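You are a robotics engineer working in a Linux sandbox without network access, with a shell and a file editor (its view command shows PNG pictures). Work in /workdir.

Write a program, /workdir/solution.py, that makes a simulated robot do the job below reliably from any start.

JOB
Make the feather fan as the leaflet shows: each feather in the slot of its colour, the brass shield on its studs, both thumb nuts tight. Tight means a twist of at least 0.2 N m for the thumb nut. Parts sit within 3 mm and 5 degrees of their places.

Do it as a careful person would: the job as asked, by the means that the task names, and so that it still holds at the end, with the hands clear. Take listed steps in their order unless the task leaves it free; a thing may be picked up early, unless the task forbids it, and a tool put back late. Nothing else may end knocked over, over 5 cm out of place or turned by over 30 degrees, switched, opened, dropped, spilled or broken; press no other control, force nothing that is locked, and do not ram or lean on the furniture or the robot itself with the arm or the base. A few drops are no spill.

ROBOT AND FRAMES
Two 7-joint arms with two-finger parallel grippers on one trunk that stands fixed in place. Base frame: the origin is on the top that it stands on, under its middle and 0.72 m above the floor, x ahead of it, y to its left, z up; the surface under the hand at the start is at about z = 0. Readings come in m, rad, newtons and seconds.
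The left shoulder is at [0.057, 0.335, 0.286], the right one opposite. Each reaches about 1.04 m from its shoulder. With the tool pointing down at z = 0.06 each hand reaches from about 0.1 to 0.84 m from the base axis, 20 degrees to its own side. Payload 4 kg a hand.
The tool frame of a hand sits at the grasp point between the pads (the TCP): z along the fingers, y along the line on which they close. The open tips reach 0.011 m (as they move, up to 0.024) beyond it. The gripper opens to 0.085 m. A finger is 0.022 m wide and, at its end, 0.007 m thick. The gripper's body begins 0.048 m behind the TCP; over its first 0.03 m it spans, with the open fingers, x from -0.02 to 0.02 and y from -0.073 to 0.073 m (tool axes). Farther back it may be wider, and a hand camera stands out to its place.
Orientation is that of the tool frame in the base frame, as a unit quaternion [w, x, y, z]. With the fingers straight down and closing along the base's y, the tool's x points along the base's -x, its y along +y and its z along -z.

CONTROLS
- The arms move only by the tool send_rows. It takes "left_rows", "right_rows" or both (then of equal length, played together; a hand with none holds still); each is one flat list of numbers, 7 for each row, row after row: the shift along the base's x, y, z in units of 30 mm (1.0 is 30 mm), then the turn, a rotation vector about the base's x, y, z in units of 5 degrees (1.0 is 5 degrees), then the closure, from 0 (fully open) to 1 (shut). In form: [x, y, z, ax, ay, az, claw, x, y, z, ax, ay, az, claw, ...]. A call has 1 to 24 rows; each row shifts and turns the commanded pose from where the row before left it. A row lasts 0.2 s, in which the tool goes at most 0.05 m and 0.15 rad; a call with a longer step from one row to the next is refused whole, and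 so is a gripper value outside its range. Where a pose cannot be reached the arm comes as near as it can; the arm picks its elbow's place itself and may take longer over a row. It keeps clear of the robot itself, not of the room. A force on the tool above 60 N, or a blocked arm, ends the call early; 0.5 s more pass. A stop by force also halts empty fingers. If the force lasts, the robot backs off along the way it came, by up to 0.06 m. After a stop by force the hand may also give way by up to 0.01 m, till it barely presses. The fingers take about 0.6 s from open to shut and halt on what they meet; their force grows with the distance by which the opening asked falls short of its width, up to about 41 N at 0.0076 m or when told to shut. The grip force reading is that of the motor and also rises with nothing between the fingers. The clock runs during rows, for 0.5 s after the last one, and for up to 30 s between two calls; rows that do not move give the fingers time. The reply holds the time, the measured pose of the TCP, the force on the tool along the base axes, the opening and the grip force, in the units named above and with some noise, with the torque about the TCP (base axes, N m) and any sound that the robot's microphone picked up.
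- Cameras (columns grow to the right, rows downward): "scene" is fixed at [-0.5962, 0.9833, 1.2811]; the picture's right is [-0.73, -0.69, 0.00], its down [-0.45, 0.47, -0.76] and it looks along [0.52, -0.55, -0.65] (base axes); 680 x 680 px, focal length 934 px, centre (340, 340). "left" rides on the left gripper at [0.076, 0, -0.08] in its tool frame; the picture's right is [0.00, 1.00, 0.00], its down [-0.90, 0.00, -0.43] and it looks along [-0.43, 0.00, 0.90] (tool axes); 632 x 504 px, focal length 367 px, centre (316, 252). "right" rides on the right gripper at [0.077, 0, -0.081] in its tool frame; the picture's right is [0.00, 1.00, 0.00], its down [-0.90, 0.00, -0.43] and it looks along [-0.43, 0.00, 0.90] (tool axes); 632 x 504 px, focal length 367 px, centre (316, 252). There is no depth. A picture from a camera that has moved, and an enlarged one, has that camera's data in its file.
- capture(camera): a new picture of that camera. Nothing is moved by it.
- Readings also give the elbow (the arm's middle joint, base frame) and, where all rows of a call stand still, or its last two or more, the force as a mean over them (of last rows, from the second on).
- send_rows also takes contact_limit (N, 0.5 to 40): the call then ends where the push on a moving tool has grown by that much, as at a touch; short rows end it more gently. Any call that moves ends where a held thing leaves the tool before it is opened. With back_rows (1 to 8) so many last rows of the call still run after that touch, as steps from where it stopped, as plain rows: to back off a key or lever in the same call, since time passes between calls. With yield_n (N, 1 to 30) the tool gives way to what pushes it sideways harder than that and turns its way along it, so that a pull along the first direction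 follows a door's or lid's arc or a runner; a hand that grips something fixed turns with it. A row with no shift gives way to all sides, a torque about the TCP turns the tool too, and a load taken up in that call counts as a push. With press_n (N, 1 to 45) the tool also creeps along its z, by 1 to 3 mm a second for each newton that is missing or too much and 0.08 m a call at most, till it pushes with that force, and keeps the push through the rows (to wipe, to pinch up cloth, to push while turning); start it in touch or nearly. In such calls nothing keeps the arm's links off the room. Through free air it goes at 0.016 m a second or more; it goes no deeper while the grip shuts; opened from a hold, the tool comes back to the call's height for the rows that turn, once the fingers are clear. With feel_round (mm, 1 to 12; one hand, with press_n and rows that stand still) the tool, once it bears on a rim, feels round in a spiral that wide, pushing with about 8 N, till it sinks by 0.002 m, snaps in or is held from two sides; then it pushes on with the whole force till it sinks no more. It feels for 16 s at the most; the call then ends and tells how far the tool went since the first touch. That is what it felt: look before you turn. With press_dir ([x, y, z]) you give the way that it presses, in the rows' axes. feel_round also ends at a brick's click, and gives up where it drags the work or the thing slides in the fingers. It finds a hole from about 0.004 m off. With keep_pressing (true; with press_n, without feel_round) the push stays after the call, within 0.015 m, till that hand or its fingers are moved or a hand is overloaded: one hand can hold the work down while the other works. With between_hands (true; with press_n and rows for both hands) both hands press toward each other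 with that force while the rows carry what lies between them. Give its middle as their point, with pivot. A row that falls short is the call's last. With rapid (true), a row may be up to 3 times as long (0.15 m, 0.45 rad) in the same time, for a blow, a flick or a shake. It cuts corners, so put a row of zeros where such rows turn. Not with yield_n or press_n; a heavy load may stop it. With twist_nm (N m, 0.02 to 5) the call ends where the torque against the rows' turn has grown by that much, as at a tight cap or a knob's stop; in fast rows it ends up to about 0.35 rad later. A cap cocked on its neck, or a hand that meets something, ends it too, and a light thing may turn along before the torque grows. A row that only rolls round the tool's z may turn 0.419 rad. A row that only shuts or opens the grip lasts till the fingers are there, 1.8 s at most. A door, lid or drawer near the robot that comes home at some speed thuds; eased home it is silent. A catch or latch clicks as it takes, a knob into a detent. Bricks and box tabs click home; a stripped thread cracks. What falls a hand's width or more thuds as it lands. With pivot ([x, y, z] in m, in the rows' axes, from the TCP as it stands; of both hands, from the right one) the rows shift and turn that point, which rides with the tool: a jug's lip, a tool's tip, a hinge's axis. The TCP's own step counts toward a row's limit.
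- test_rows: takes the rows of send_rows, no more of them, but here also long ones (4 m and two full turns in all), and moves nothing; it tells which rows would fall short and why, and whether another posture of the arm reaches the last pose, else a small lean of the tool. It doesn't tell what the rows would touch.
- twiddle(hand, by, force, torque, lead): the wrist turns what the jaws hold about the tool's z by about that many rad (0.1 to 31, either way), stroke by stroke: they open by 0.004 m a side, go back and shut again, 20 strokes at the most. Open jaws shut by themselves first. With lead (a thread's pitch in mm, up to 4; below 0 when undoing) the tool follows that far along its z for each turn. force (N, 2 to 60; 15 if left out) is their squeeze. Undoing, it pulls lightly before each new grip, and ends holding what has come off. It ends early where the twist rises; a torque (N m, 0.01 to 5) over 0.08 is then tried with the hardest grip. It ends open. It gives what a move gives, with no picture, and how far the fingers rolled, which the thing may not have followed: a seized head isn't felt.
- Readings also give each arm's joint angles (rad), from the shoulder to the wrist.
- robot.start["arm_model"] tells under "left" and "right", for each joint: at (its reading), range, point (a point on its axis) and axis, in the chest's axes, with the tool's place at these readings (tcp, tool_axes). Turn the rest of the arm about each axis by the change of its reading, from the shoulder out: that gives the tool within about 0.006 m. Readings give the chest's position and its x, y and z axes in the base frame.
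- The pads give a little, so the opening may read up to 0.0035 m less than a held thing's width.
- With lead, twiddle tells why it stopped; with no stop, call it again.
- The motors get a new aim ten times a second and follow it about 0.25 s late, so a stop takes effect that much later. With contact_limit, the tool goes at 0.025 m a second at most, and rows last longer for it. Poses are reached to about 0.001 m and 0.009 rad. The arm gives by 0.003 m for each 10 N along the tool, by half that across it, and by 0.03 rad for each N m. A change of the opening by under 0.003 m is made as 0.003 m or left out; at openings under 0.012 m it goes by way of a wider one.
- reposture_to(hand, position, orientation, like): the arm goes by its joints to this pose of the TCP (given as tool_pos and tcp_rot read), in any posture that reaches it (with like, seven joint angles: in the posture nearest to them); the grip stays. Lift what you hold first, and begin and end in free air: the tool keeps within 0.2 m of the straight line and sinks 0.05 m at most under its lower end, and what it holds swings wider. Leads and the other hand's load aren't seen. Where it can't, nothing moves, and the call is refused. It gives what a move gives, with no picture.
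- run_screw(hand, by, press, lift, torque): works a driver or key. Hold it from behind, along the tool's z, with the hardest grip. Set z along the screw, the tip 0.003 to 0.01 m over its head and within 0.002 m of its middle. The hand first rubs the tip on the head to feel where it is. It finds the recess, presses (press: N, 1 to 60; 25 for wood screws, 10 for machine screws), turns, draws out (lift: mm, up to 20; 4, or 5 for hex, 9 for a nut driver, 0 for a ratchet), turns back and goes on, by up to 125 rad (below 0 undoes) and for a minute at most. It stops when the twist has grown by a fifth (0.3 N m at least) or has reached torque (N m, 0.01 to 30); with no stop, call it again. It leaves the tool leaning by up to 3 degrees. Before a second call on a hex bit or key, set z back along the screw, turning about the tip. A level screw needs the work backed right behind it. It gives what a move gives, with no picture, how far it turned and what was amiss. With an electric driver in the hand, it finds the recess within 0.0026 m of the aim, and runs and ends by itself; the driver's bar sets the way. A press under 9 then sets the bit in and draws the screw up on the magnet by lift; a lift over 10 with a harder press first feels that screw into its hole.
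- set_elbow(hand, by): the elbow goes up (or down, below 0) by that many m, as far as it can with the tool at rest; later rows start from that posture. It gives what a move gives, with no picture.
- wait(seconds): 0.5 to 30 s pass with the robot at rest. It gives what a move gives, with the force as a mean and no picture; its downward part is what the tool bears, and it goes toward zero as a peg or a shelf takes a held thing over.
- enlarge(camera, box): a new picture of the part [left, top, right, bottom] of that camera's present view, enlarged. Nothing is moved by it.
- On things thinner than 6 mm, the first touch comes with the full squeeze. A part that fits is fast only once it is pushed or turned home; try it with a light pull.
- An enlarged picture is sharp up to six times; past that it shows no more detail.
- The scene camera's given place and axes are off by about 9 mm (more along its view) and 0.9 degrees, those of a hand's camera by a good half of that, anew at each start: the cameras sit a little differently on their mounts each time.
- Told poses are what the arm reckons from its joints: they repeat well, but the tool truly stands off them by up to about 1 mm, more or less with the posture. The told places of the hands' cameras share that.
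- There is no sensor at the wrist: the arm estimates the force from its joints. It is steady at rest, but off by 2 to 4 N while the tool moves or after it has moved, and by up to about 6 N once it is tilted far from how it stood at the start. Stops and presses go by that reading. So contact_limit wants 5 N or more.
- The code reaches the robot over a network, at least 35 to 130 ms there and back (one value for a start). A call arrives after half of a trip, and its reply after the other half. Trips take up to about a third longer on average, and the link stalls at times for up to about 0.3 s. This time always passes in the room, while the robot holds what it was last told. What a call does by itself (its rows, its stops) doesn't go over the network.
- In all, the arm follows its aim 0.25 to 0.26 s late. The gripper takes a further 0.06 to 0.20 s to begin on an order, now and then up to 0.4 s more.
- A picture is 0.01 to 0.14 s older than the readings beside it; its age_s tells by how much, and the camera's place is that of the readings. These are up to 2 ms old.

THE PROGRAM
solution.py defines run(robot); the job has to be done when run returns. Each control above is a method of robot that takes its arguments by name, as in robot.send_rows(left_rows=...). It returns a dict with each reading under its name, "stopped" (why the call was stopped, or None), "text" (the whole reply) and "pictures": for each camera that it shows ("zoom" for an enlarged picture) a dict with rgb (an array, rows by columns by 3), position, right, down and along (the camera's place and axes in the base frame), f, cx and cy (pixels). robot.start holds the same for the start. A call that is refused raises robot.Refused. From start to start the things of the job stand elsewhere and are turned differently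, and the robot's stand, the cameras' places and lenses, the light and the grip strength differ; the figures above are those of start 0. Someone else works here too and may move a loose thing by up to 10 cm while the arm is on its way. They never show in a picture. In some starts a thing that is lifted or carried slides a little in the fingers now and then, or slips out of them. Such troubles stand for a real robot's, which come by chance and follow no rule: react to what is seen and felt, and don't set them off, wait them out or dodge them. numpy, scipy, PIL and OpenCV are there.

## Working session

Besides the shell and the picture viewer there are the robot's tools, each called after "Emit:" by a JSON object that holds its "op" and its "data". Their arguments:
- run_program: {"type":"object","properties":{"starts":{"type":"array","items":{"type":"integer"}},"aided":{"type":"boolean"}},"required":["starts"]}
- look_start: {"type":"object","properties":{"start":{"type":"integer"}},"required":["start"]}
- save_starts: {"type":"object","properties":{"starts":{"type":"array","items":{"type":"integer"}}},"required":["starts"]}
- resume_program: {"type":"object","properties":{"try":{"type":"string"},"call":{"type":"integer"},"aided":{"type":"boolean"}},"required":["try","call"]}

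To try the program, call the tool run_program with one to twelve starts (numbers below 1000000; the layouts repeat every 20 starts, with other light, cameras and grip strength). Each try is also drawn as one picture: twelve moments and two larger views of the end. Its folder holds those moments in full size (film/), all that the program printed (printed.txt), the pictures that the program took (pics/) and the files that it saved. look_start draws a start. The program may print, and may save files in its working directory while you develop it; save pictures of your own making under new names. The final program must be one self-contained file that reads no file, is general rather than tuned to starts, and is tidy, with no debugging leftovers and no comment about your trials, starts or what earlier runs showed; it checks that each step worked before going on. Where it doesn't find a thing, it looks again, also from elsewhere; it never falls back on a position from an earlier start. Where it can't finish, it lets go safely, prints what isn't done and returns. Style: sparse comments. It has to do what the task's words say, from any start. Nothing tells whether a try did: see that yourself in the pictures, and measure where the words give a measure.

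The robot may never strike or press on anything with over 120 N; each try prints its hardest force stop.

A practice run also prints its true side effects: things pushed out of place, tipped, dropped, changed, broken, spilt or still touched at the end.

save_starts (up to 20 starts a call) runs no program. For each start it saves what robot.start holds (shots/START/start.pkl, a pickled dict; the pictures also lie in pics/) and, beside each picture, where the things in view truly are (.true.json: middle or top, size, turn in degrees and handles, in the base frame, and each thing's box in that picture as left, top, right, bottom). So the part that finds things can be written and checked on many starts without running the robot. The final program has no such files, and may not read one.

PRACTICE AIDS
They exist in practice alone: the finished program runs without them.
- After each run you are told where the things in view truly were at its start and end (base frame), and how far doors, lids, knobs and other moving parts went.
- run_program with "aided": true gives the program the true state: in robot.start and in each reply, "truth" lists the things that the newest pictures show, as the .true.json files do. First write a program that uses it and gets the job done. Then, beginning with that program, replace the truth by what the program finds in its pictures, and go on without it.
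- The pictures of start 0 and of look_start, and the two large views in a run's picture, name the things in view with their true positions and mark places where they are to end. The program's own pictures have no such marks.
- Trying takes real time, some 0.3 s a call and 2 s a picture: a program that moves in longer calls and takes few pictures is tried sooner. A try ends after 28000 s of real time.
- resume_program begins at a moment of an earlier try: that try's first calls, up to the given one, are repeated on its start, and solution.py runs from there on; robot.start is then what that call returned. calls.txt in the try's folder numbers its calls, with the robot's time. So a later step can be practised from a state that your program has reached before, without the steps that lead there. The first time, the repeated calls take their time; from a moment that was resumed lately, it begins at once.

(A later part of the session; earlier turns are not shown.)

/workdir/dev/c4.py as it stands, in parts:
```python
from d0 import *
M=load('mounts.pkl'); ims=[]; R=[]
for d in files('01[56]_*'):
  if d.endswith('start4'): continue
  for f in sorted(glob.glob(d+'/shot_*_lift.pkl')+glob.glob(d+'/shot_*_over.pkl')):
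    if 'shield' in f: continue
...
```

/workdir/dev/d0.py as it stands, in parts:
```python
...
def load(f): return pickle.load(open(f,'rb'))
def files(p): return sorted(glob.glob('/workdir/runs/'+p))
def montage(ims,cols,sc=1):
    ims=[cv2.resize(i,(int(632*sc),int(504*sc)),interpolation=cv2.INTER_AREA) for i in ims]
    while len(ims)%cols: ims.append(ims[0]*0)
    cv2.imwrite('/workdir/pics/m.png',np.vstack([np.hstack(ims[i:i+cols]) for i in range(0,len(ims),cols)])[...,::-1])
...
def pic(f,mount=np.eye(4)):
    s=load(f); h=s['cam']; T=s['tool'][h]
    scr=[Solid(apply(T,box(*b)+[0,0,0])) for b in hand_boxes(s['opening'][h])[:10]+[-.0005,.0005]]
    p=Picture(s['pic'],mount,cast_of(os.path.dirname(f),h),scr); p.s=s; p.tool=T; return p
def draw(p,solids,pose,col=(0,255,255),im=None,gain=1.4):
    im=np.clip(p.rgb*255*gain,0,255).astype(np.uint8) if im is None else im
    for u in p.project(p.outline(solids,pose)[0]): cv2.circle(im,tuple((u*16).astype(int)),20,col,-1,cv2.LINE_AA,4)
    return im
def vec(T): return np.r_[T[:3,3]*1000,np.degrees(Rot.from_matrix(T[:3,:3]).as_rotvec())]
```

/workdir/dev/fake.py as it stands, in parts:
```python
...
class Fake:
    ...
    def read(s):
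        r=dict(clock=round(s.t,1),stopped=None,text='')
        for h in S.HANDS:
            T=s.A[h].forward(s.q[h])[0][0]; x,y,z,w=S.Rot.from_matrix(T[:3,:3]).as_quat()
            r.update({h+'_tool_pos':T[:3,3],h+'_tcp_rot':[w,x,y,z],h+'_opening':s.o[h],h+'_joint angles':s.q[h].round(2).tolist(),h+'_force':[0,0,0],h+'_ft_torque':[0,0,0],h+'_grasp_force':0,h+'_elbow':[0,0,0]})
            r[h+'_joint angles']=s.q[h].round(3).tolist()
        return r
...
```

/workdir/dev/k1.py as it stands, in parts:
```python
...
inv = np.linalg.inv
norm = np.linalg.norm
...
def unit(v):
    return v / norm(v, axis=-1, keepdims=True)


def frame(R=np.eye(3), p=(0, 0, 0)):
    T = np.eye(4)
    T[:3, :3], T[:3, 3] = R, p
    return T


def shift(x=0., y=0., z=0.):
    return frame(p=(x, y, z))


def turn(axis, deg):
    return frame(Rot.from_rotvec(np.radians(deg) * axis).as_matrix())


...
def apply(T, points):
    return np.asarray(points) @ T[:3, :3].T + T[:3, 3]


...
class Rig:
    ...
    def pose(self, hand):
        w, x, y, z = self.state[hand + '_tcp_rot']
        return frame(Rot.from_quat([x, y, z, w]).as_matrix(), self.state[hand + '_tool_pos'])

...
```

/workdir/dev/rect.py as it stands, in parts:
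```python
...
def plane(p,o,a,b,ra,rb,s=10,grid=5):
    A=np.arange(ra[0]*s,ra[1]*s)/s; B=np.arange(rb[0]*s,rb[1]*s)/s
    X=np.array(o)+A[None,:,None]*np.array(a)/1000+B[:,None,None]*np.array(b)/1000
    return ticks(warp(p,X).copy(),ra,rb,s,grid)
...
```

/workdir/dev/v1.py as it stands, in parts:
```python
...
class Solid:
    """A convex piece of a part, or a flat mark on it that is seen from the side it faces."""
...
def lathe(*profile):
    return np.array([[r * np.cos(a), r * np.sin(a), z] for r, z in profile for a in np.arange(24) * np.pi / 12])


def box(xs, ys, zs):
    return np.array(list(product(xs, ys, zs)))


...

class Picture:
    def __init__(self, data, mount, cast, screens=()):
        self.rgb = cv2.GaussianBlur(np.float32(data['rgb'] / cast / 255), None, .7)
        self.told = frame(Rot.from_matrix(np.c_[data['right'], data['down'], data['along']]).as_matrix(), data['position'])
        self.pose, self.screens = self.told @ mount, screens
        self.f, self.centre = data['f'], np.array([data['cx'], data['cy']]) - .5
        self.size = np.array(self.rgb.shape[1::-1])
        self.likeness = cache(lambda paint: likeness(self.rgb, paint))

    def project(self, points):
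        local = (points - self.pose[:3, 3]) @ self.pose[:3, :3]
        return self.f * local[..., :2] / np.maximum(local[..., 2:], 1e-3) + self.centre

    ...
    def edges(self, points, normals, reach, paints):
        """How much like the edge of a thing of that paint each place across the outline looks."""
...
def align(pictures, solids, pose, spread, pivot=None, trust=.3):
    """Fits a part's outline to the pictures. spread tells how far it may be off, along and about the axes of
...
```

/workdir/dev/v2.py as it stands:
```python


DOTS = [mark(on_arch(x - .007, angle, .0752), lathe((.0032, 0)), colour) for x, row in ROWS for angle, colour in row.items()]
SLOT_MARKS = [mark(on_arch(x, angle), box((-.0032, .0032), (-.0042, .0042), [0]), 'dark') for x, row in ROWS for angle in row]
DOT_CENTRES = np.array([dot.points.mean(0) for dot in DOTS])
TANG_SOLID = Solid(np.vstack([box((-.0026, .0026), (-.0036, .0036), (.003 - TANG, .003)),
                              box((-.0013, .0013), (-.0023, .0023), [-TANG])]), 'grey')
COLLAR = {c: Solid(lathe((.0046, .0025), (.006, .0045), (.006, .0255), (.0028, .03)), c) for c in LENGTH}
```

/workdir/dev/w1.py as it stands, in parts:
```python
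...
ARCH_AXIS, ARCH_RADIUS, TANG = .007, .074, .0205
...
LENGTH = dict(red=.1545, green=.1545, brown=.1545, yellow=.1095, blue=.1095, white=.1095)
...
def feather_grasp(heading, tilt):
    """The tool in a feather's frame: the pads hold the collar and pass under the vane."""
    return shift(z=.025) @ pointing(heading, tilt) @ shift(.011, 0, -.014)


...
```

View /workdir/pics/m.png

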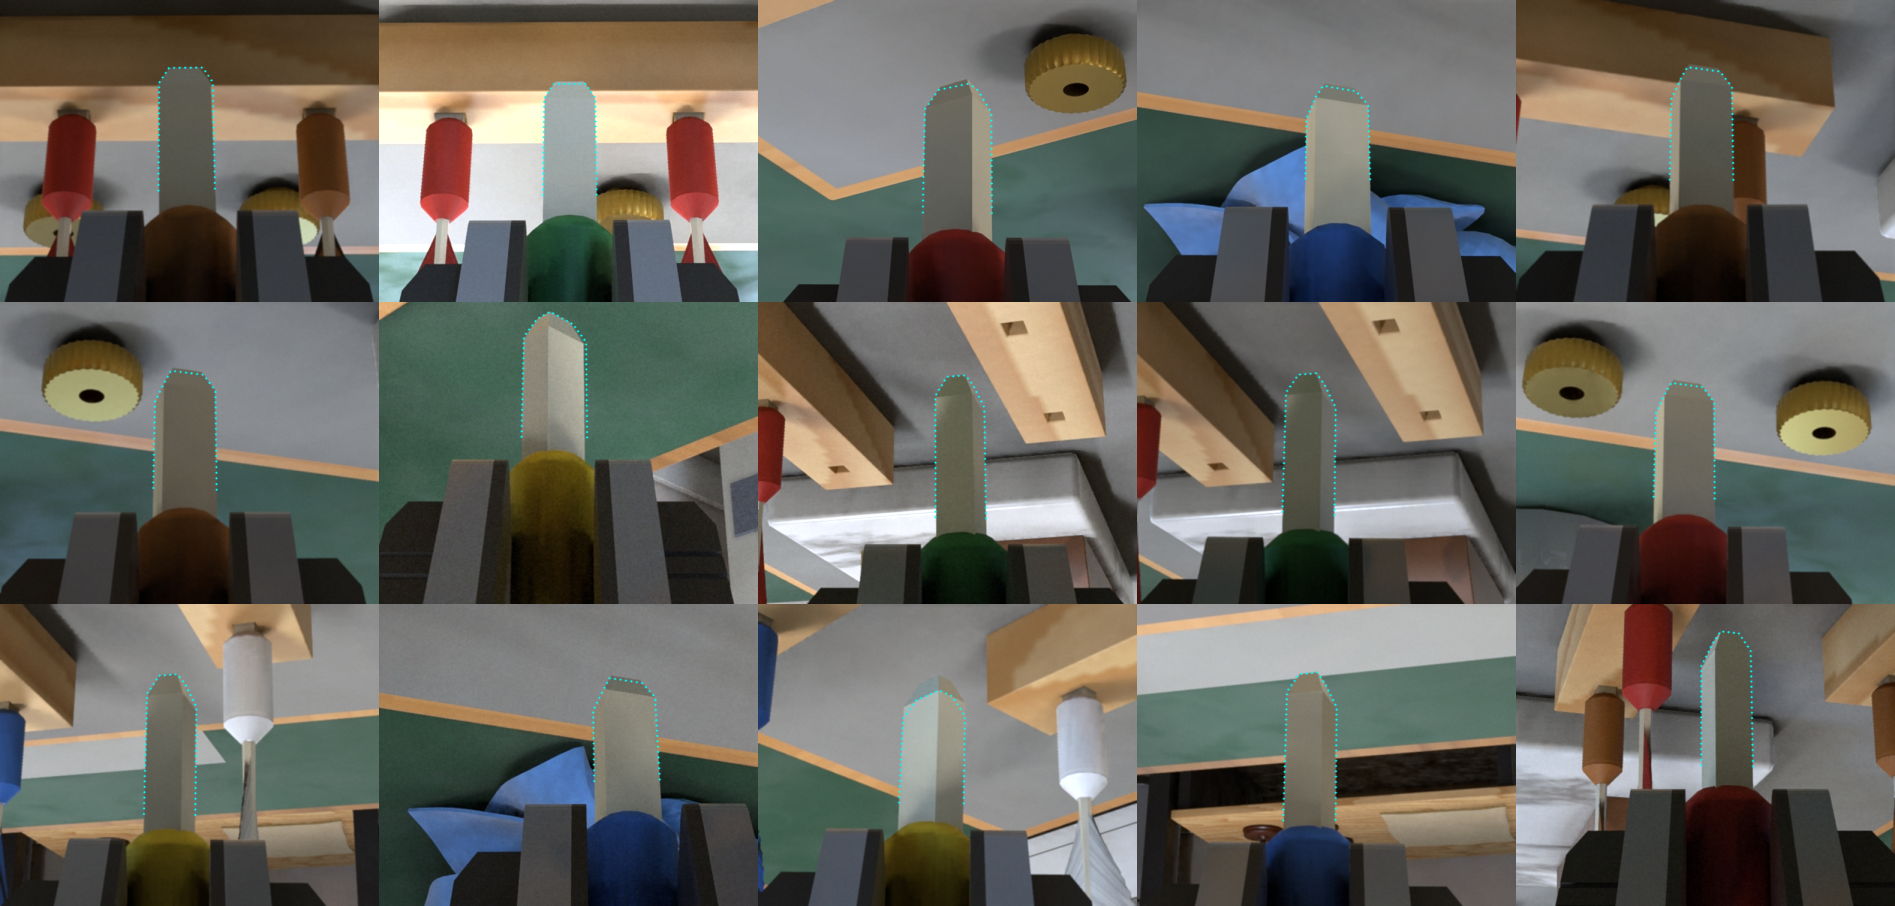

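```bash
cd /workdir/dev; python - <<'E'
s=open('v1.py').read()
s=s.replace('''class Picture:''','''def facets(points, paint):
    """A convex solid as its flat faces, so that the creases between them count as edges."""
    return [Solid(points[np.abs(points @ plane[:3] + plane[3]) < 1e-6], paint, plane[:3]) for plane in Solid(points).planes]


class Picture:''')
open('v1.py','w').write(s)
s=open('v2.py').read()
s=s.replace('TANG_SOLID = Solid(np.vstack','TANG_FACES = facets(np.vstack')
open('v2.py','w').write(s)
E
cat > c5.py <<'E'
from d0 import *
M=load('mounts.pkl'); ims=[]; R=[]; np.random.seed(1)
s=load(files('016_start14/shot_012*')[0]); print([repr(s['pic'][k].tolist()) for k in ('position','right','along')])
for d in files('016_*'):
  if d.endswith('start4'): continue
  grp={}; C={}
  for f in sorted(glob.glob(d+'/shot_*_lift.pkl')+glob.glob(d+'/shot_*_over.pkl')+glob.glob(d+'/shot_*_off.pkl')):
    if 'shield' in f or 'nut' in f: continue
    s=load(f); h=s['cam']
    if s['opening'][h]<.011 or not s['info']: continue
    p=pic(f,M[d,h]); c=s['info']['colour']; g=s['info']['grasp']; C.setdefault(h,inv(p.pose)@p.tool); T=p.pose@C[h]; F0=T@inv(feather_grasp(*g))
    p.screens=[Solid(apply(T,box((-.0115,.0115),(sg*.005,sg*.03),(-.02,.025)))) for sg in (1,-1)]
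    tip=apply(F0,[0,0,-TANG]); z=unit(tip-p.pose[:3,3]); x=unit(np.cross(T[:3,1],z)); piv=frame(np.c_[x,np.cross(z,x),z],tip); sol=TANG_FACES+[COLLAR[c]]
    F,seen=align([p],sol,F0,(2,1,.01,.5,4,.5),piv,trust=1)
    ts=[t for t in s['truth'] if t['name']==c+' feather']; mid=[0,0,(LENGTH[c]-TANG)/2]
    t=min(ts,key=lambda t:norm(t['centre']-apply(F0,mid))); e0=(F0@turn(Z,g[0]))[:3,:3].T@(t['centre']-apply(F0,mid))*1000
    v=vec(inv(piv)@F@inv(F0)@piv); grp.setdefault((c,g,tuple(s['info']['src'][:2,3])),[]).append((v,e0,seen))
    if len(ims)<8 and 'lift' in f and np.random.random()<.25: ims.append(draw(p,sol,F))
  for k,L in grp.items():
    print(d[-7:],k[0][:3],k[1],' | '.join('%5.2f %5.2f %5.1f'%(v[0],v[1],v[4]) for v,e,s in L),L[-1][1][[0,2]].round(1))
montage(ims[:20],4,.75)
E
python c5.py
```

```text
['[0.2567, 0.5502, 0.1444]', '[0.9649, 0.2625, -0.0011]', '[0.2423, -0.8924, -0.3808]']
_start1 red (-75, 42)  0.75 -0.19  11.1 | -0.04 -0.27  -2.4 | -0.24 -0.21  -3.8 [-0.4 -0.5]
_start1 gre (195, 30) -0.22 -0.97  -0.1 | -0.38 -0.89   0.3 | -0.50 -0.88  -0.0 [ 0.9 -1.1]
_start1 bro (195, 30) -0.65 -0.54  -2.8 | -0.42 -0.52  -1.0 | -0.47 -0.58  -1.5 [ 0.9 -0.6]
_start1 bro (195, 30)  0.01 -0.41  -2.4 |  0.19 -0.41  -0.9 |  0.00 -0.48  -1.9 [ 0.5 -1.8]
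_start1 gre (-105, 42) -0.39 -0.84  -5.6 |  0.67  0.81  -0.3 |  0.35 -0.66   2.9 [-0.7 -1.2]
_start1 red (195, 30) -0.10 -0.82  -2.0 |  0.42 -0.77   0.7 |  0.13 -0.80  -0.7 [-0.8 -0.5]
_start1 yel (-105, 42)  1.29 -0.34  10.1 |  0.57 -0.43  -1.3 |  0.65 -0.44  -2.5 [-0.5 -1.1]
_start1 yel (45, 35)  0.60 -1.01   3.3 |  0.47 -0.86  -1.6 |  1.73 -0.77  -0.3 [ 5.1 -4. ]
_start1 blu (195, 30) -0.17 -0.73  -1.6 |  1.95 -0.44   1.9 |  1.66 -0.43   0.6 [ 3.3 -3.4]
start13 red (-75, 42) -0.46  0.55   9.9 | -0.72  0.68  -2.3 | -1.36  0.74  -5.7 [ 1.6 -1. ]
start13 gre (195, 30) -1.30  0.53  -0.8 | -1.57  0.48  -0.8 | -1.79  0.51  -2.0 [0.4 0. ]
start13 bro (195, 30) -1.69  0.75  -3.4 | -1.42  0.76  -1.6 | -1.60  0.68  -2.7 [ 1.3 -0.2]
start13 bro (195, 30) -1.14  0.27  -3.2 | -0.82  0.31  -1.3 | -1.12  0.22  -2.8 [ 0.6 -0.1]
start13 gre (-105, 42) -0.60  0.22  10.3 |  0.21  1.90   3.5 | -0.84  0.42   3.9 [0.2 0.2]
start13 red (195, 30)  1.82 -0.30   9.7 | -0.71 -0.14  -0.9 | -0.67 -0.06  -0.9 [ 1.  -0.3]
start13 yel (-105, 42) -0.71  1.07  11.0 | -1.15  0.97  -2.3 | -0.83  0.81  -1.1 [ 0.8 -0.2]
start13 yel (45, 35)  1.07 -1.09   2.3 |  0.98 -1.17  -1.9 |  0.89 -1.19  -2.6 [-0.5 -0.7]
start13 blu (195, 30) -0.89  0.19  -2.2 | -0.46  0.22   0.4 | -1.00  0.05  -2.1 [0.4 0.1]
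start13 blu (15, 25)  0.77 -1.05  -1.0 |  0.91 -1.15  -0.1 |  0.91 -1.15  -0.3 [ 0.2 -0.8]
start13 yel (-45, 35) -1.10  0.49   1.2 | -1.18  0.65  -2.4 | -1.26  0.59  -3.1 [ 1.2 -1. ]
start13 whi (165, 30)  1.65 -0.66  -0.6 |  1.69 -0.73  -0.6 |  1.47 -0.67  -1.4 [-1.6 -1.7]
start13 whi (15, 25) -0.35  0.04  10.1 | -1.04  0.12  -0.7 | -1.05  0.07  -0.8 [ 3.7 -0.4]
start13 blu (-105, 42) -0.37  0.38  -2.8 [ 0.7 -0.4]
start14 red (-75, 42)  0.26 -0.75  -2.3 | -0.00 -0.80  -2.5 | -0.21 -0.78  -3.9 [-1.1 -0.5]
start14 gre (195, 30) -0.77 -1.07  -2.1 |  0.44 -1.05   3.4 |  0.22 -1.09   2.3 [ 2.  -0.3]
start14 bro (195, 30) -1.05 -0.74  -2.8 | -0.78 -0.80  -0.6 | -0.90 -0.82  -1.5 [-0.4  0. ]
start14 bro (195, 30) -0.22 -1.04  -2.7 |  0.07 -0.98  -0.8 |  1.17 -0.93   3.3 [-0.6 -1.6]
start14 gre (-105, 42) -0.10 -0.88   9.5 |  3.25  1.00  -2.0 |  2.28 -0.75   3.8 [-0.6 -2.9]
start14 red (195, 30)  0.25 -1.46  -3.4 |  0.47 -1.35  -1.8 |  0.86 -1.25  -0.8 [-1.1 -2. ]
start14 yel (-105, 42)  0.28 -1.00  13.0 | -0.47 -1.01  -1.3 | -0.43 -1.04  -2.4 [ 1.  -1.3]
start14 yel (45, 35) -0.85  0.06   3.3 | -0.97 -0.04  -0.9 | -1.03 -0.02  -1.4 [ 1.6 -0.6]
start14 blu (195, 30) -0.23 -0.19  -3.1 |  0.19 -0.38  -0.9 | -0.22 -0.39  -2.7 [ 1.  -2.6]
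start14 blu (15, 25) -0.90 -0.35  -1.0 | -0.85 -0.43  -0.9 | -0.80 -0.47  -0.9 [ 0.8 -0.7]
start14 yel (-45, 35) -0.20 -0.58   1.4 | -0.09 -0.58  -0.9 | -0.33 -0.55  -2.1 [-0.3 -0.1]
start14 whi (165, 30)  0.02 -0.12   4.2 |  0.22 -0.25   0.1 |  0.18 -0.18  -0.1 [ 1.1 -1.6]
start14 whi (15, 25)  0.22 -0.86   6.0 [ 0.9 -0.4]
start14 blu (-105, 42)  0.84 -0.98   6.8 [ 0.2 -1.3]
_start8 red (-75, 42) -0.94  0.47  -1.0 | -0.89  0.31   0.2 | -1.57  0.43  -3.5 [2.8 0.3]
_start8 gre (195, 30) -0.31  1.05   7.2 | -0.57  0.90  -0.7 | -0.68  0.88  -1.2 [ 1.7 -1.3]
_start8 bro (195, 30) -0.62  0.51  -2.1 |  1.36  0.43   3.1 |  1.13  0.43   1.8 [ 4.9 -2.5]
_start9 red (-75, 42)  0.20  0.11  11.0 |  3.11  0.04   4.8 |  3.06  0.03   4.3 [ 7.2 -4.1]
```

View /workdir/pics/m.png

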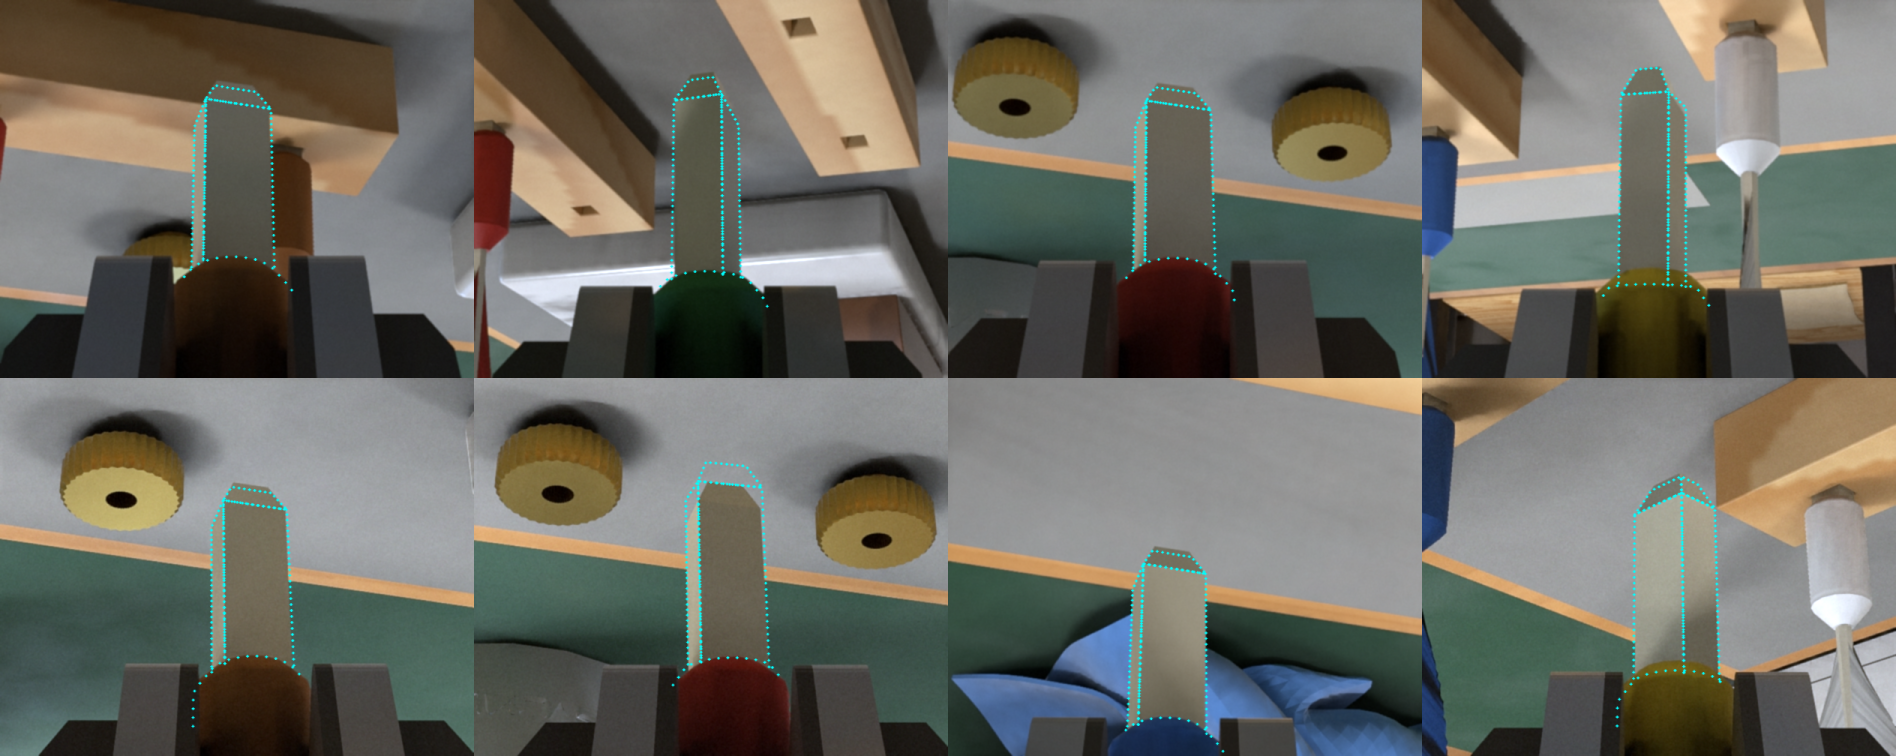

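```bash
cd /workdir/dev; cat > c6.py <<'E'
from d0 import *
M=load('mounts.pkl'); np.random.seed(1)
def rect(p,F,hd,zs,w=10,s=20):
    A=np.arange(-w*s,w*s)/s; B=np.arange(zs[1]*s,zs[0]*s,-1)/s
    Xp=apply(F@turn(Z,hd),np.stack(np.broadcast_arrays(0,A[None]/1000,B[:,None]/1000),-1))
    im=np.clip(cv2.remap(p.rgb,np.float32(p.project(Xp)),None,cv2.INTER_CUBIC)*400,0,255).astype(np.uint8)
    for z in range(zs[0],zs[1]):
        cv2.line(im,(0,(zs[1]-z)*s),(30 if z%5==0 else 10,(zs[1]-z)*s),(0,255,255))
        if z%5==0: cv2.putText(im,str(z),(32,(zs[1]-z)*s+4),0,.4,(0,255,255))
    return im
L=[]
for d in files('016_start1[34]')+files('016_start1'):
  for f in sorted(glob.glob(d+'/shot_*_lift.pkl'))[:7]:
    s=load(f); h=s['cam']; p=pic(f,M[d,h]); c=s['info']['colour']; g=s['info']['grasp']; T=p.tool; F0=T@inv(feather_grasp(*g))
    p.screens=[Solid(apply(T,box((-.0115,.0115),(sg*.005,sg*.03),(-.02,.025)))) for sg in (1,-1)]
    tip=apply(F0,[0,0,-TANG]); z=unit(tip-p.pose[:3,3]); x=unit(np.cross(T[:3,1],z)); piv=frame(np.c_[x,np.cross(z,x),z],tip); L.append((p,F0,piv,c))
def model(x,c):
    a,b,t,a2,b2,z0,r0,z1,r=np.array(x)/1000
    return facets(np.vstack([box((-a,a),(-b,b),(t-TANG,.003)),box((-a2,a2),(-b2,b2),[-TANG])]),'grey')+[Solid(lathe((r0,z0),(r,z1),(r,.0255),(.0028,.03)),c)]
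def ev(x):
    S=[]
    for p,F0,piv,c in L:
        F,seen=align([p],model(x,c),F0,(1.2,.8,.1,.4,.1,.6),piv,trust=.5); S.append(seen[:-1].sum()+2*seen[-1])
    return np.mean(S)
x=np.array([2.6,3.6,3.8,1.3,2.3,2.5,4.6,4.5,6.]); best=ev(x); print(best)
for st in (.4,.2,.1):
  for i in range(9):
    for sg in (1,-1):
        moved=False
        while True:
            y=x.copy(); y[i]+=sg*st*(.4 if i in(0,1,8) else 1); e=ev(y)
            if e<=best: break
            x,best,moved=y,e,True
        if moved: break
  print(x,best,flush=True)
E
timeout 570 python c6.py
```

```text
1.6256920103196704
[2.44 3.6  3.8  1.3  1.9  2.5  4.2  4.5  6.  ] 1.817603198011645
[2.52 3.52 3.8  1.1  1.9  2.5  4.2  4.5  6.08] 2.058794007272913
[2.52 3.52 3.8  1.1  1.9  2.4  4.   4.5  6.08] 2.147432081400846
```

```bash
cd /workdir/dev; python - <<'E'
s=open('v2.py').read()
s=s.replace('box((-.0026, .0026), (-.0036, .0036), (.003 - TANG, .003))','box((-.0025, .0025), (-.0035, .0035), (.0039 - TANG, .003))').replace('box((-.0013, .0013), (-.0023, .0023)','box((-.0011, .0011), (-.0019, .0019)').replace('(.0046, .0025), (.006, .0045)','(.004, .0024), (.006, .0045)')
open('v2.py','w').write(s)
E
sed -i 's/trust=1)/trust=.3)/; s/(2,1,.01,.5,4,.5)/(2,1,.01,.5,2.5,.5)/; /^s=load/d' c5.py; python c5.py
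```

```text
_start1 red (-75, 42)  0.82 -0.27   0.4 |  0.75 -0.26   0.6 |  0.83 -0.26   0.7 [-0.4 -0.5]
_start1 gre (195, 30) -0.04 -1.05  -0.4 | -0.19 -0.83  -0.2 |  0.23 -0.90   1.3 [ 0.9 -1.1]
_start1 bro (195, 30)  0.33 -0.61   0.1 |  0.17 -0.54   0.3 |  0.26 -0.63   0.2 [ 0.9 -0.6]
_start1 bro (195, 30)  0.83 -0.46  -0.2 |  0.83 -0.44   0.4 |  0.82 -0.50   0.2 [ 0.5 -1.8]
_start1 gre (-105, 42)  0.87 -0.77   0.2 |  0.65 -0.69   0.1 |  0.68 -0.61  -0.0 [-0.7 -1.2]
_start1 red (195, 30)  0.88 -0.83   0.8 |  0.61 -0.80   0.5 |  1.04 -0.77   2.0 [-0.8 -0.5]
_start1 yel (-105, 42)  1.49 -0.34   0.6 |  1.23 -0.38   0.1 |  1.25 -0.38  -0.5 [-0.5 -1.1]
_start1 yel (45, 35)  1.16 -0.91  -0.1 |  1.09 -0.84  -0.2 |  2.58 -0.80   1.9 [ 5.1 -4. ]
_start1 blu (195, 30)  0.80 -0.81   1.1 |  1.58 -0.42  -0.7 |  1.61 -0.45  -0.8 [ 3.3 -3.4]
start13 red (-75, 42) -0.13  0.48  -0.5 | -0.08  0.67   0.2 | -0.11  0.69  -0.1 [ 1.6 -1. ]
start13 gre (195, 30) -1.14  0.46  -1.0 | -1.09  0.51  -0.2 | -0.86  0.44   0.6 [0.4 0. ]
start13 bro (195, 30) -0.68  0.70  -0.4 | -0.72  0.72  -0.0 | -0.58  0.64   0.4 [ 1.3 -0.2]
start13 bro (195, 30) -0.18  0.20  -0.4 | -0.27  0.34  -0.3 | -0.19  0.22  -0.1 [ 0.6 -0.1]
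start13 gre (-105, 42) -0.52  0.26  -1.1 | -0.56  0.45  -0.3 | -0.41  0.45  -0.0 [0.2 0.2]
start13 red (195, 30) -0.18 -0.34  -0.4 | -0.27 -0.07  -0.2 | -0.15 -0.01   0.1 [ 1.  -0.3]
start13 yel (-105, 42) -0.67  1.09  -1.2 | -0.61  1.01  -0.5 | -0.50  0.92   0.0 [ 0.8 -0.2]
start13 yel (45, 35)  1.82 -1.06   0.5 |  1.75 -1.12   0.4 |  1.80 -1.17   0.5 [-0.5 -0.7]
start13 blu (195, 30) -0.16  0.08  -0.2 | -0.24  0.23   0.2 | -0.22  0.11  -0.0 [0.4 0.1]
start13 blu (15, 25)  1.76 -1.06   1.8 |  1.72 -1.12   1.7 |  1.81 -1.14   2.2 [ 0.2 -0.8]
start13 yel (-45, 35) -0.31  0.51  -0.2 | -0.36  0.56  -0.1 | -0.33  0.59  -0.2 [ 1.2 -1. ]
start13 whi (165, 30)  1.79 -0.61  -1.0 |  1.87 -0.73  -0.6 |  1.77 -0.68  -1.0 [-1.6 -1.7]
start13 whi (15, 25) -0.12 -0.04   1.7 | -0.22  0.20   0.9 | -0.09  0.11   1.7 [ 3.7 -0.4]
start13 blu (-105, 42) -0.02  0.42  -1.6 [ 0.7 -0.4]
start14 red (-75, 42)  0.74 -0.85  -0.3 |  0.80 -0.78   0.6 |  0.82 -0.78   0.5 [-1.1 -0.5]
start14 gre (195, 30)  0.20 -1.11   0.8 |  0.54 -1.04   2.4 |  0.07 -1.13   0.5 [ 2.  -0.3]
start14 bro (195, 30) -0.05 -0.81   0.3 | -0.20 -0.83   0.3 | -0.05 -0.86   0.8 [-0.4  0. ]
start14 bro (195, 30)  0.75 -1.08   0.2 |  0.57 -1.02   0.2 |  0.71 -1.08   0.3 [-0.6 -1.6]
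start14 gre (-105, 42)  0.13 -0.83   0.7 |  0.27  0.95  -0.1 |  1.54 -0.70  -1.0 [-0.6 -2.9]
start14 red (195, 30)  1.14 -1.51  -1.0 |  1.22 -1.36  -0.0 |  1.25 -1.39   0.0 [-1.1 -2. ]
start14 yel (-105, 42)  0.34 -0.97   0.5 |  0.16 -0.94   0.1 |  0.19 -0.96  -0.1 [ 1.  -1.3]
start14 yel (45, 35) -0.09  0.04   1.6 | -0.16 -0.12   1.5 | -0.10 -0.08   1.6 [ 1.6 -0.6]
start14 blu (195, 30)  0.74 -0.27  -0.3 |  0.71 -0.46   0.1 |  0.62 -0.46  -0.6 [ 1.  -2.6]
start14 blu (15, 25)  0.01 -0.43   1.0 |  0.01 -0.49   1.0 |  0.07 -0.54   1.2 [ 0.8 -0.7]
start14 yel (-45, 35)  0.58 -0.62   0.4 |  0.50 -0.65   0.3 |  0.51 -0.57   0.2 [-0.3 -0.1]
start14 whi (165, 30)  0.64 -0.08   0.9 |  0.45 -0.17   0.1 |  0.47 -0.13   0.2 [ 1.1 -1.6]
start14 whi (15, 25)  0.51 -0.89  -1.3 [ 0.9 -0.4]
start14 blu (-105, 42)  1.21 -0.95   0.0 [ 0.2 -1.3]
_start8 red (-75, 42) -0.40  0.38   1.3 | -0.45  0.36   1.2 | -0.45  0.45   1.2 [2.8 0.3]
_start8 gre (195, 30)  0.05  1.01   0.0 | -0.01  0.83   0.4 |  0.21  0.76   1.1 [ 1.7 -1.3]
_start8 bro (195, 30)  0.05  0.43  -0.7 |  1.02  0.38   0.4 |  1.11  0.38   0.6 [ 4.9 -2.5]
_start9 red (-75, 42)  0.34  0.04   1.4 |  2.37 -0.05  -0.6 |  2.34 -0.07  -0.6 [ 7.2 -4.1]
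```

```bash
cd /workdir/dev; cat > c7.py <<'E'
from d0 import *
M=load('mounts.pkl'); ims=[]
for d in files('01[56]_*'):
  if d.endswith('start4'): continue
  for f in sorted(glob.glob(d+'/shot_*_miss.pkl')):
    s=load(f); h=s['cam']
    if s['opening'][h]<.011: continue
    p=pic(f,M[d,h]); c=s['info']['colour']; g=s['info']['grasp']; T=p.tool; F0=T@inv(feather_grasp(*g)); D=s['info']['dst']
    p.screens=[Solid(apply(T,box((-.0115,.0115),(sg*.005,sg*.03),(-.02,.025)))) for sg in (1,-1)]
    u=(inv(D)@F0)[2,3]
    if u<.017: continue
    F1=F0@shift(z=TANG-u); piv=F1@shift(z=-TANG)@turn(Z,g[0]); sol=TANG_FACES+[COLLAR[c]]
    F,seen=align([p],sol,F1,(3,.8,.2,.5,4,.7),piv,trust=.5)
    ts=[t for t in s['truth'] if t['name']==c+' feather']; mid=[0,0,(LENGTH[c]-TANG)/2]
    t=min(ts,key=lambda t:norm(t['centre']-apply(F0,mid))); R=piv[:3,:3].T*1000
    print(f[-26:-9],c[:3],g,'u %.1f'%(u*1000),'fit',vec(inv(piv)@F@inv(F1)@piv).round(1),'nom',(R@(t['centre']-apply(F0,mid))).round(1),'err',(R@(t['centre']-apply(F,mid))).round(1),t['tilt'],'%.1f'%np.degrees(np.arccos(F[2,2])),'%.2f'%seen.sum())
    if len(ims)%2==0 or 1: ims.append(draw(p,sol,F))
montage(ims[::2][:12],4,.7)
E
python c7.py
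```

```text
5_start1/shot_015 bro (180, 30) u 19.9 fit [ 0.9 -1.5 -0.1 -0.5  0.8  0.1] nom [ 1.3  1.7 -0.2] err [-0.7  2.5 -0.6] 9 8.4 0.63
5_start1/shot_016 bro (180, 30) u 20.1 fit [ 0.7 -1.3 -0.1 -0.6  0.9  0.1] nom [ 0.6  1.1 -0.3] err [-1.4  1.5 -0.6] 9 8.6 0.69
5_start1/shot_017 bro (180, 30) u 20.3 fit [ 0.6 -1.7 -0.  -0.5  0.6  0.1] nom [ 1.3  1.2 -0.3] err [-0.2  2.2 -0.5] 9 8.5 0.66
5_start1/shot_018 bro (180, 30) u 17.3 fit [-4.8 -1.1 -0.  -0.5  0.5  0.1] nom [0.9 0.8 0.2] err [ 5.   1.1 -2.9] 9 8.5 0.74
5_start1/shot_019 bro (180, 30) u 18.5 fit [-1.2 -1.2 -0.  -0.5 -2.   0.1] nom [1.5 1.5 0.6] err [ 5.7  2.  -1.4] 9 8.8 0.67
5_start1/shot_020 bro (180, 30) u 20.1 fit [ 1.  -1.  -0.1 -0.4  0.3  0.1] nom [1.3 1.2 0.7] err [-0.3  1.6  0.4] 9 8.5 0.70
5_start1/shot_021 bro (180, 30) u 20.3 fit [-0.1 -1.  -0.  -0.4  1.3  0.2] nom [0.9 0.8 0.5] err [-1.   1.2  0.4] 8 8.2 0.72
5_start5/shot_052 yel (30, 33) u 20.1 fit [ 0.5 -1.2  0.2 -0.3 -0.4 -0.4] nom [-0.1  0.1  0.7] err [-0.2  1.   0. ] 33 32.0 1.52
5_start5/shot_055 yel (30, 33) u 20.1 fit [-0.9 -1.2  0.2 -0.   2.  -0.5] nom [ 0.3 -0.4 -0.1] err [-1.1  0.8 -0.7] 33 33.2 1.50
5_start5/shot_056 yel (30, 33) u 20.0 fit [-0.3 -1.   0.2 -0.1  1.5 -0.4] nom [ 1.  -0.3  0.8] err [-0.4  0.7  0.1] 32 32.7 1.69
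6_start1/shot_064 blu (195, 30) u 22.5 fit [-1.6 -0.4  0.1 -0.2  3.7 -0.3] nom [ 3.3 -0.2 -2.5] err [ 0.7  0.  -0.4] 4 3.7 1.58
6_start1/shot_066 blu (195, 30) u 23.0 fit [-2.  -1.1  0.  -0.8  5.2 -0.3] nom [ 3.9  0.7 -3. ] err [ 0.1  0.9 -0.2] 5 5.3 1.59
6_start1/shot_067 blu (195, 30) u 22.8 fit [-2.1 -1.   0.  -0.6  5.3 -0.4] nom [ 4.1  0.5 -2.8] err [ 0.2  0.8 -0.2] 5 5.4 1.48
6_start1/shot_068 blu (195, 30) u 22.8 fit [-2.1 -1.   0.  -0.7  5.2 -0.3] nom [ 3.6  1.  -2.8] err [-0.2  1.2 -0.2] 5 5.3 1.53
6_start1/shot_070 blu (195, 30) u 22.7 fit [-2.9 -1.   0.  -0.7  6.1 -0.3] nom [ 4.5  0.  -2.7] err [ 0.5  0.3 -0.1] 7 6.7 1.62
6_start8/shot_028 bro (195, 30) u 22.1 fit [-1.6  0.1  0.1 -0.   5.  -0.5] nom [ 4.2  0.3 -2.3] err [-1.8  0.2 -0.4] 10 10.6 1.93
6_start8/shot_030 bro (195, 30) u 22.1 fit [-1.9  1.1  0.1  1.2  5.2 -0.6] nom [ 4.7 -1.  -2.4] err [-1.2 -0.2 -0.6] 9 9.8 1.81
6_start8/shot_031 bro (195, 30) u 21.8 fit [-2.   1.2  0.1  1.1  5.2 -0.6] nom [ 4.7 -1.  -1.4] err [-1.2 -0.4  0.1] 9 9.8 1.82
6_start8/shot_032 bro (195, 30) u 21.8 fit [-2.1  1.2  0.   1.1  5.5 -0.5] nom [ 5.  -1.1 -1.9] err [-1.2 -0.6 -0.2] 9 10.2 1.85
6_start8/shot_034 bro (195, 30) u 21.6 fit [-5.   0.9  0.1  1.  10.1 -0.6] nom [ 8.6 -1.5 -1.8] err [-1.7 -0.8  0.6] 13 13.9 2.05
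6_start9/shot_016 red (-75, 42) u 23.5 fit [-2.5 -0.3  0.1 -0.   1.7  0.3] nom [ 6.5 -0.2 -4. ] err [ 6.3  0.  -1. ] 47 41.6 1.30
6_start9/shot_017 red (-75, 42) u 23.9 fit [-3.7  0.2  0.   0.2 -3.   0.6] nom [ 8.  -0.4 -3.6] err [16.3 -0.2 -0.2] 48 37.2 1.09
6_start9/shot_018 red (-75, 42) u 23.6 fit [-5.1 -0.2  0.   0.1 -1.8  0.8] nom [ 8.3 -0.5 -4.1] err [16.3 -0.1 -1. ] 48 38.2 1.19
6_start9/shot_019 red (-75, 42) u 23.6 fit [-5.4  0.1  0.   0.2 -1.7  0.8] nom [ 7.8 -0.4 -4. ] err [15.7 -0.2 -0.8] 49 38.3 1.20
6_start9/shot_020 red (-75, 42) u 23.3 fit [-3.9 -0.2  0.1  0.1  2.4  0.6] nom [ 8.   0.1 -4. ] err [ 8.3  0.4 -1.2] 48 41.9 1.23
6_start9/shot_021 red (-75, 42) u 23.7 fit [-3.6  0.   0.1  0.2 -1.3  0.6] nom [ 8.2 -0.4 -4.3] err [13.7 -0.1 -1.1] 48 38.5 1.14
6_start9/shot_022 red (-75, 42) u 23.6 fit [-5.1  0.1  0.   0.1 -1.6  0.8] nom [ 8.6 -0.4 -3.5] err [16.2 -0.3 -0.3] 48 37.9 1.17
```

View /workdir/pics/m.png

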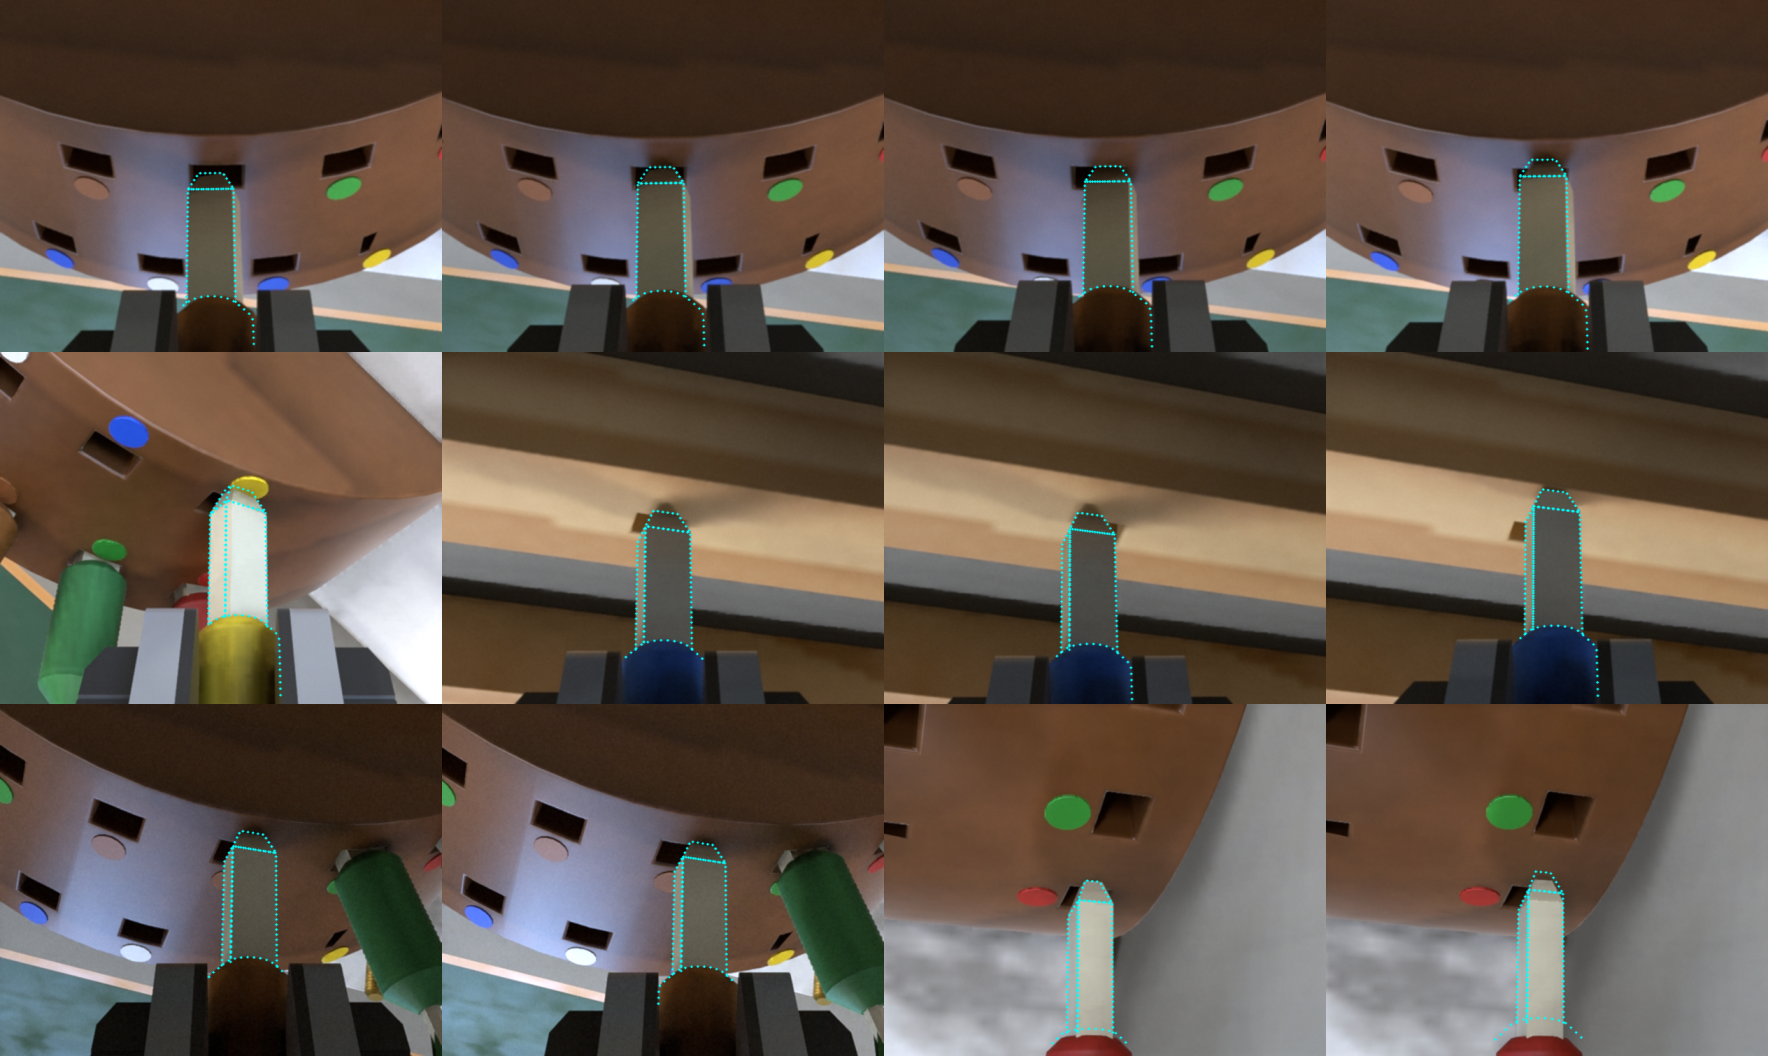

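```bash
cd /workdir/dev; cat > c4.py <<'E'
from d0 import *
M=load('mounts.pkl'); ims=[]; R=[]; tr=float(sys.argv[1])
for d in files('016_*'):
  if d.endswith('start4'): continue
  for f in sorted(glob.glob(d+'/shot_*_lift.pkl')+glob.glob(d+'/shot_*_over.pkl')):
    if 'shield' in f: continue
    s=load(f); h=s['cam']
    if s['opening'][h]<.011 or not s['info']: continue
    p=pic(f,M[d,h]); c=s['info']['colour']; g=s['info']['grasp']; T=p.tool; F0=T@inv(feather_grasp(*g))
    p.screens=[Solid(apply(T,box((-.0115,.0115),(sg*.005,sg*.03),(-.02,.025)))) for sg in (1,-1)]
    piv=F0@shift(z=.019)@turn(Z,g[0]); sol=TANG_FACES+[COLLAR[c]]*2
    F,seen=align([p],sol,F0,(1.5,.8,1.5,.5,3,.5),piv,trust=tr)
    ts=[t for t in s['truth'] if t['name']==c+' feather']; mid=[0,0,(LENGTH[c]-TANG)/2]
    t=min(ts,key=lambda t:norm(t['centre']-apply(F0,mid))); e0=piv[:3,:3].T@(t['centre']-apply(F0,mid))*1000; e1=piv[:3,:3].T@(t['centre']-apply(F,mid))*1000
    v=vec(inv(piv)@F@inv(F0)@piv); R.append((norm(e0),v,e1,g,f))
    if norm(e0)>3.2 or norm(e1)>4: print(f[-29:-4],c[:3],g,'fit',v.round(1),'nom',e0.round(1),'err',e1.round(1),seen.sum().round(2))
ok=[r for r in R if r[0]<2.5]; print(len(ok),len(R))
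for k in ('lift','over'):
 for sel in (lambda g:g[0]%180 in(15,165),lambda g:g[0]%180 not in(15,165)):
    V=np.array([r[1] for r in ok if sel(r[3]) and k in r[4]]); E=np.array([r[2] for r in ok if sel(r[3]) and k in r[4]]); print(k,len(V),'fit',V.mean(0).round(1),V.std(0).round(1),'err',E.mean(0).round(1),E.std(0).round(1))
E
python c4.py .3;python c4.py 1
```

```text
/016_start1/shot_054_lift yel (45, 35) fit [ 0.1 -0.8 -1.4 -0.2  0.2  0.2] nom [ 2.5  1.6 -3.8] err [ 2.3  2.3 -2.4] 2.61
/016_start1/shot_057_over yel (45, 35) fit [-0.9 -0.9 -1.9 -0.   1.8  0. ] nom [ 4.8  0.8 -4.1] err [ 4.9  1.7 -2.2] 2.36
/016_start1/shot_063_over blu (195, 30) fit [-0.7 -0.5 -1.  -0.1  2.4 -0.1] nom [ 2.9  0.4 -2.7] err [ 2.6  0.8 -1.7] 2.16
/016_start8/shot_027_over bro (195, 30) fit [-0.6  0.  -0.2 -0.   3.6 -0.1] nom [ 4.2  0.2 -2. ] err [ 1.8  0.2 -1.6] 2.69
/016_start9/shot_015_over red (-75, 42) fit [-2.1 -0.2 -1.7  0.3  5.5  0.3] nom [ 6.9 -0.3 -3.9] err [ 4.4  0.1 -1.9] 2.91
69 79
lift 22 fit [-0.8 -0.1  0.2 -0.2  0.  -0.1] [0.5 0.7 0.4 0.6 0.7 0.2] err [ 1.3  0.3 -0.8] [0.6 0.8 0.4]
lift 16 fit [-0.9 -0.4 -0.1  0.  -0.1  0. ] [0.5 0.6 0.5 0.4 0.4 0.3] err [ 1.2  0.4 -0.6] [0.6 0.7 0.3]
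over 18 fit [-0.2 -0.2  0.2 -0.1  0.7 -0. ] [0.4 0.6 0.6 0.3 0.6 0.1] err [-0.1  0.4 -0.7] [0.9 0.7 0.5]
over 13 fit [-0.5 -0.3 -0.2  0.   0.7  0. ] [0.3 0.4 0.6 0.2 0.6 0.1] err [-0.1  0.2 -0.5] [0.8 0.5 0.6]
/016_start1/shot_054_lift yel (45, 35) fit [ 0.4 -0.8 -1.5 -0.2  0.4  0.2] nom [ 2.5  1.6 -3.8] err [ 2.   2.3 -2.3] 2.63
/016_start1/shot_057_over yel (45, 35) fit [-0.5 -0.9 -2.1  0.   2.1 -0. ] nom [ 4.8  0.8 -4.1] err [ 4.3  1.7 -1.9] 2.35
/016_start1/shot_063_over blu (195, 30) fit [-0.5 -0.5 -1.  -0.1  3.  -0.2] nom [ 2.9  0.4 -2.7] err [ 2.1  0.9 -1.6] 2.2
/016_start8/shot_027_over bro (195, 30) fit [-0.8 -0.  -0.1 -0.   3.6 -0.3] nom [ 4.2  0.2 -2. ] err [ 1.9  0.2 -1.7] 2.7
/016_start9/shot_015_over red (-75, 42) fit [-2.1 -0.2 -1.7  0.5  6.   0.6] nom [ 6.9 -0.3 -3.9] err [ 4.   0.2 -1.9] 3.01
69 79
lift 22 fit [-1.1 -0.1  0.3 -0.2 -0.2 -0.2] [0.6 0.7 0.4 0.6 0.8 0.3] err [ 1.8  0.3 -0.9] [0.7 0.8 0.4]
lift 16 fit [-1.4 -0.4  0.   0.  -0.5  0. ] [0.8 0.6 0.5 0.4 0.7 0.4] err [ 1.9  0.4 -0.7] [0.9 0.7 0.2]
over 18 fit [-0.5 -0.2  0.4 -0.2  0.6 -0.1] [0.8 0.6 0.7 0.5 0.8 0.2] err [ 0.2  0.3 -0.9] [1.1 0.7 0.5]
over 13 fit [-0.9 -0.3 -0.1  0.1  0.4  0.1] [0.5 0.4 0.6 0.3 0.7 0.2] err [ 0.4  0.2 -0.6] [0.9 0.5 0.6]
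```

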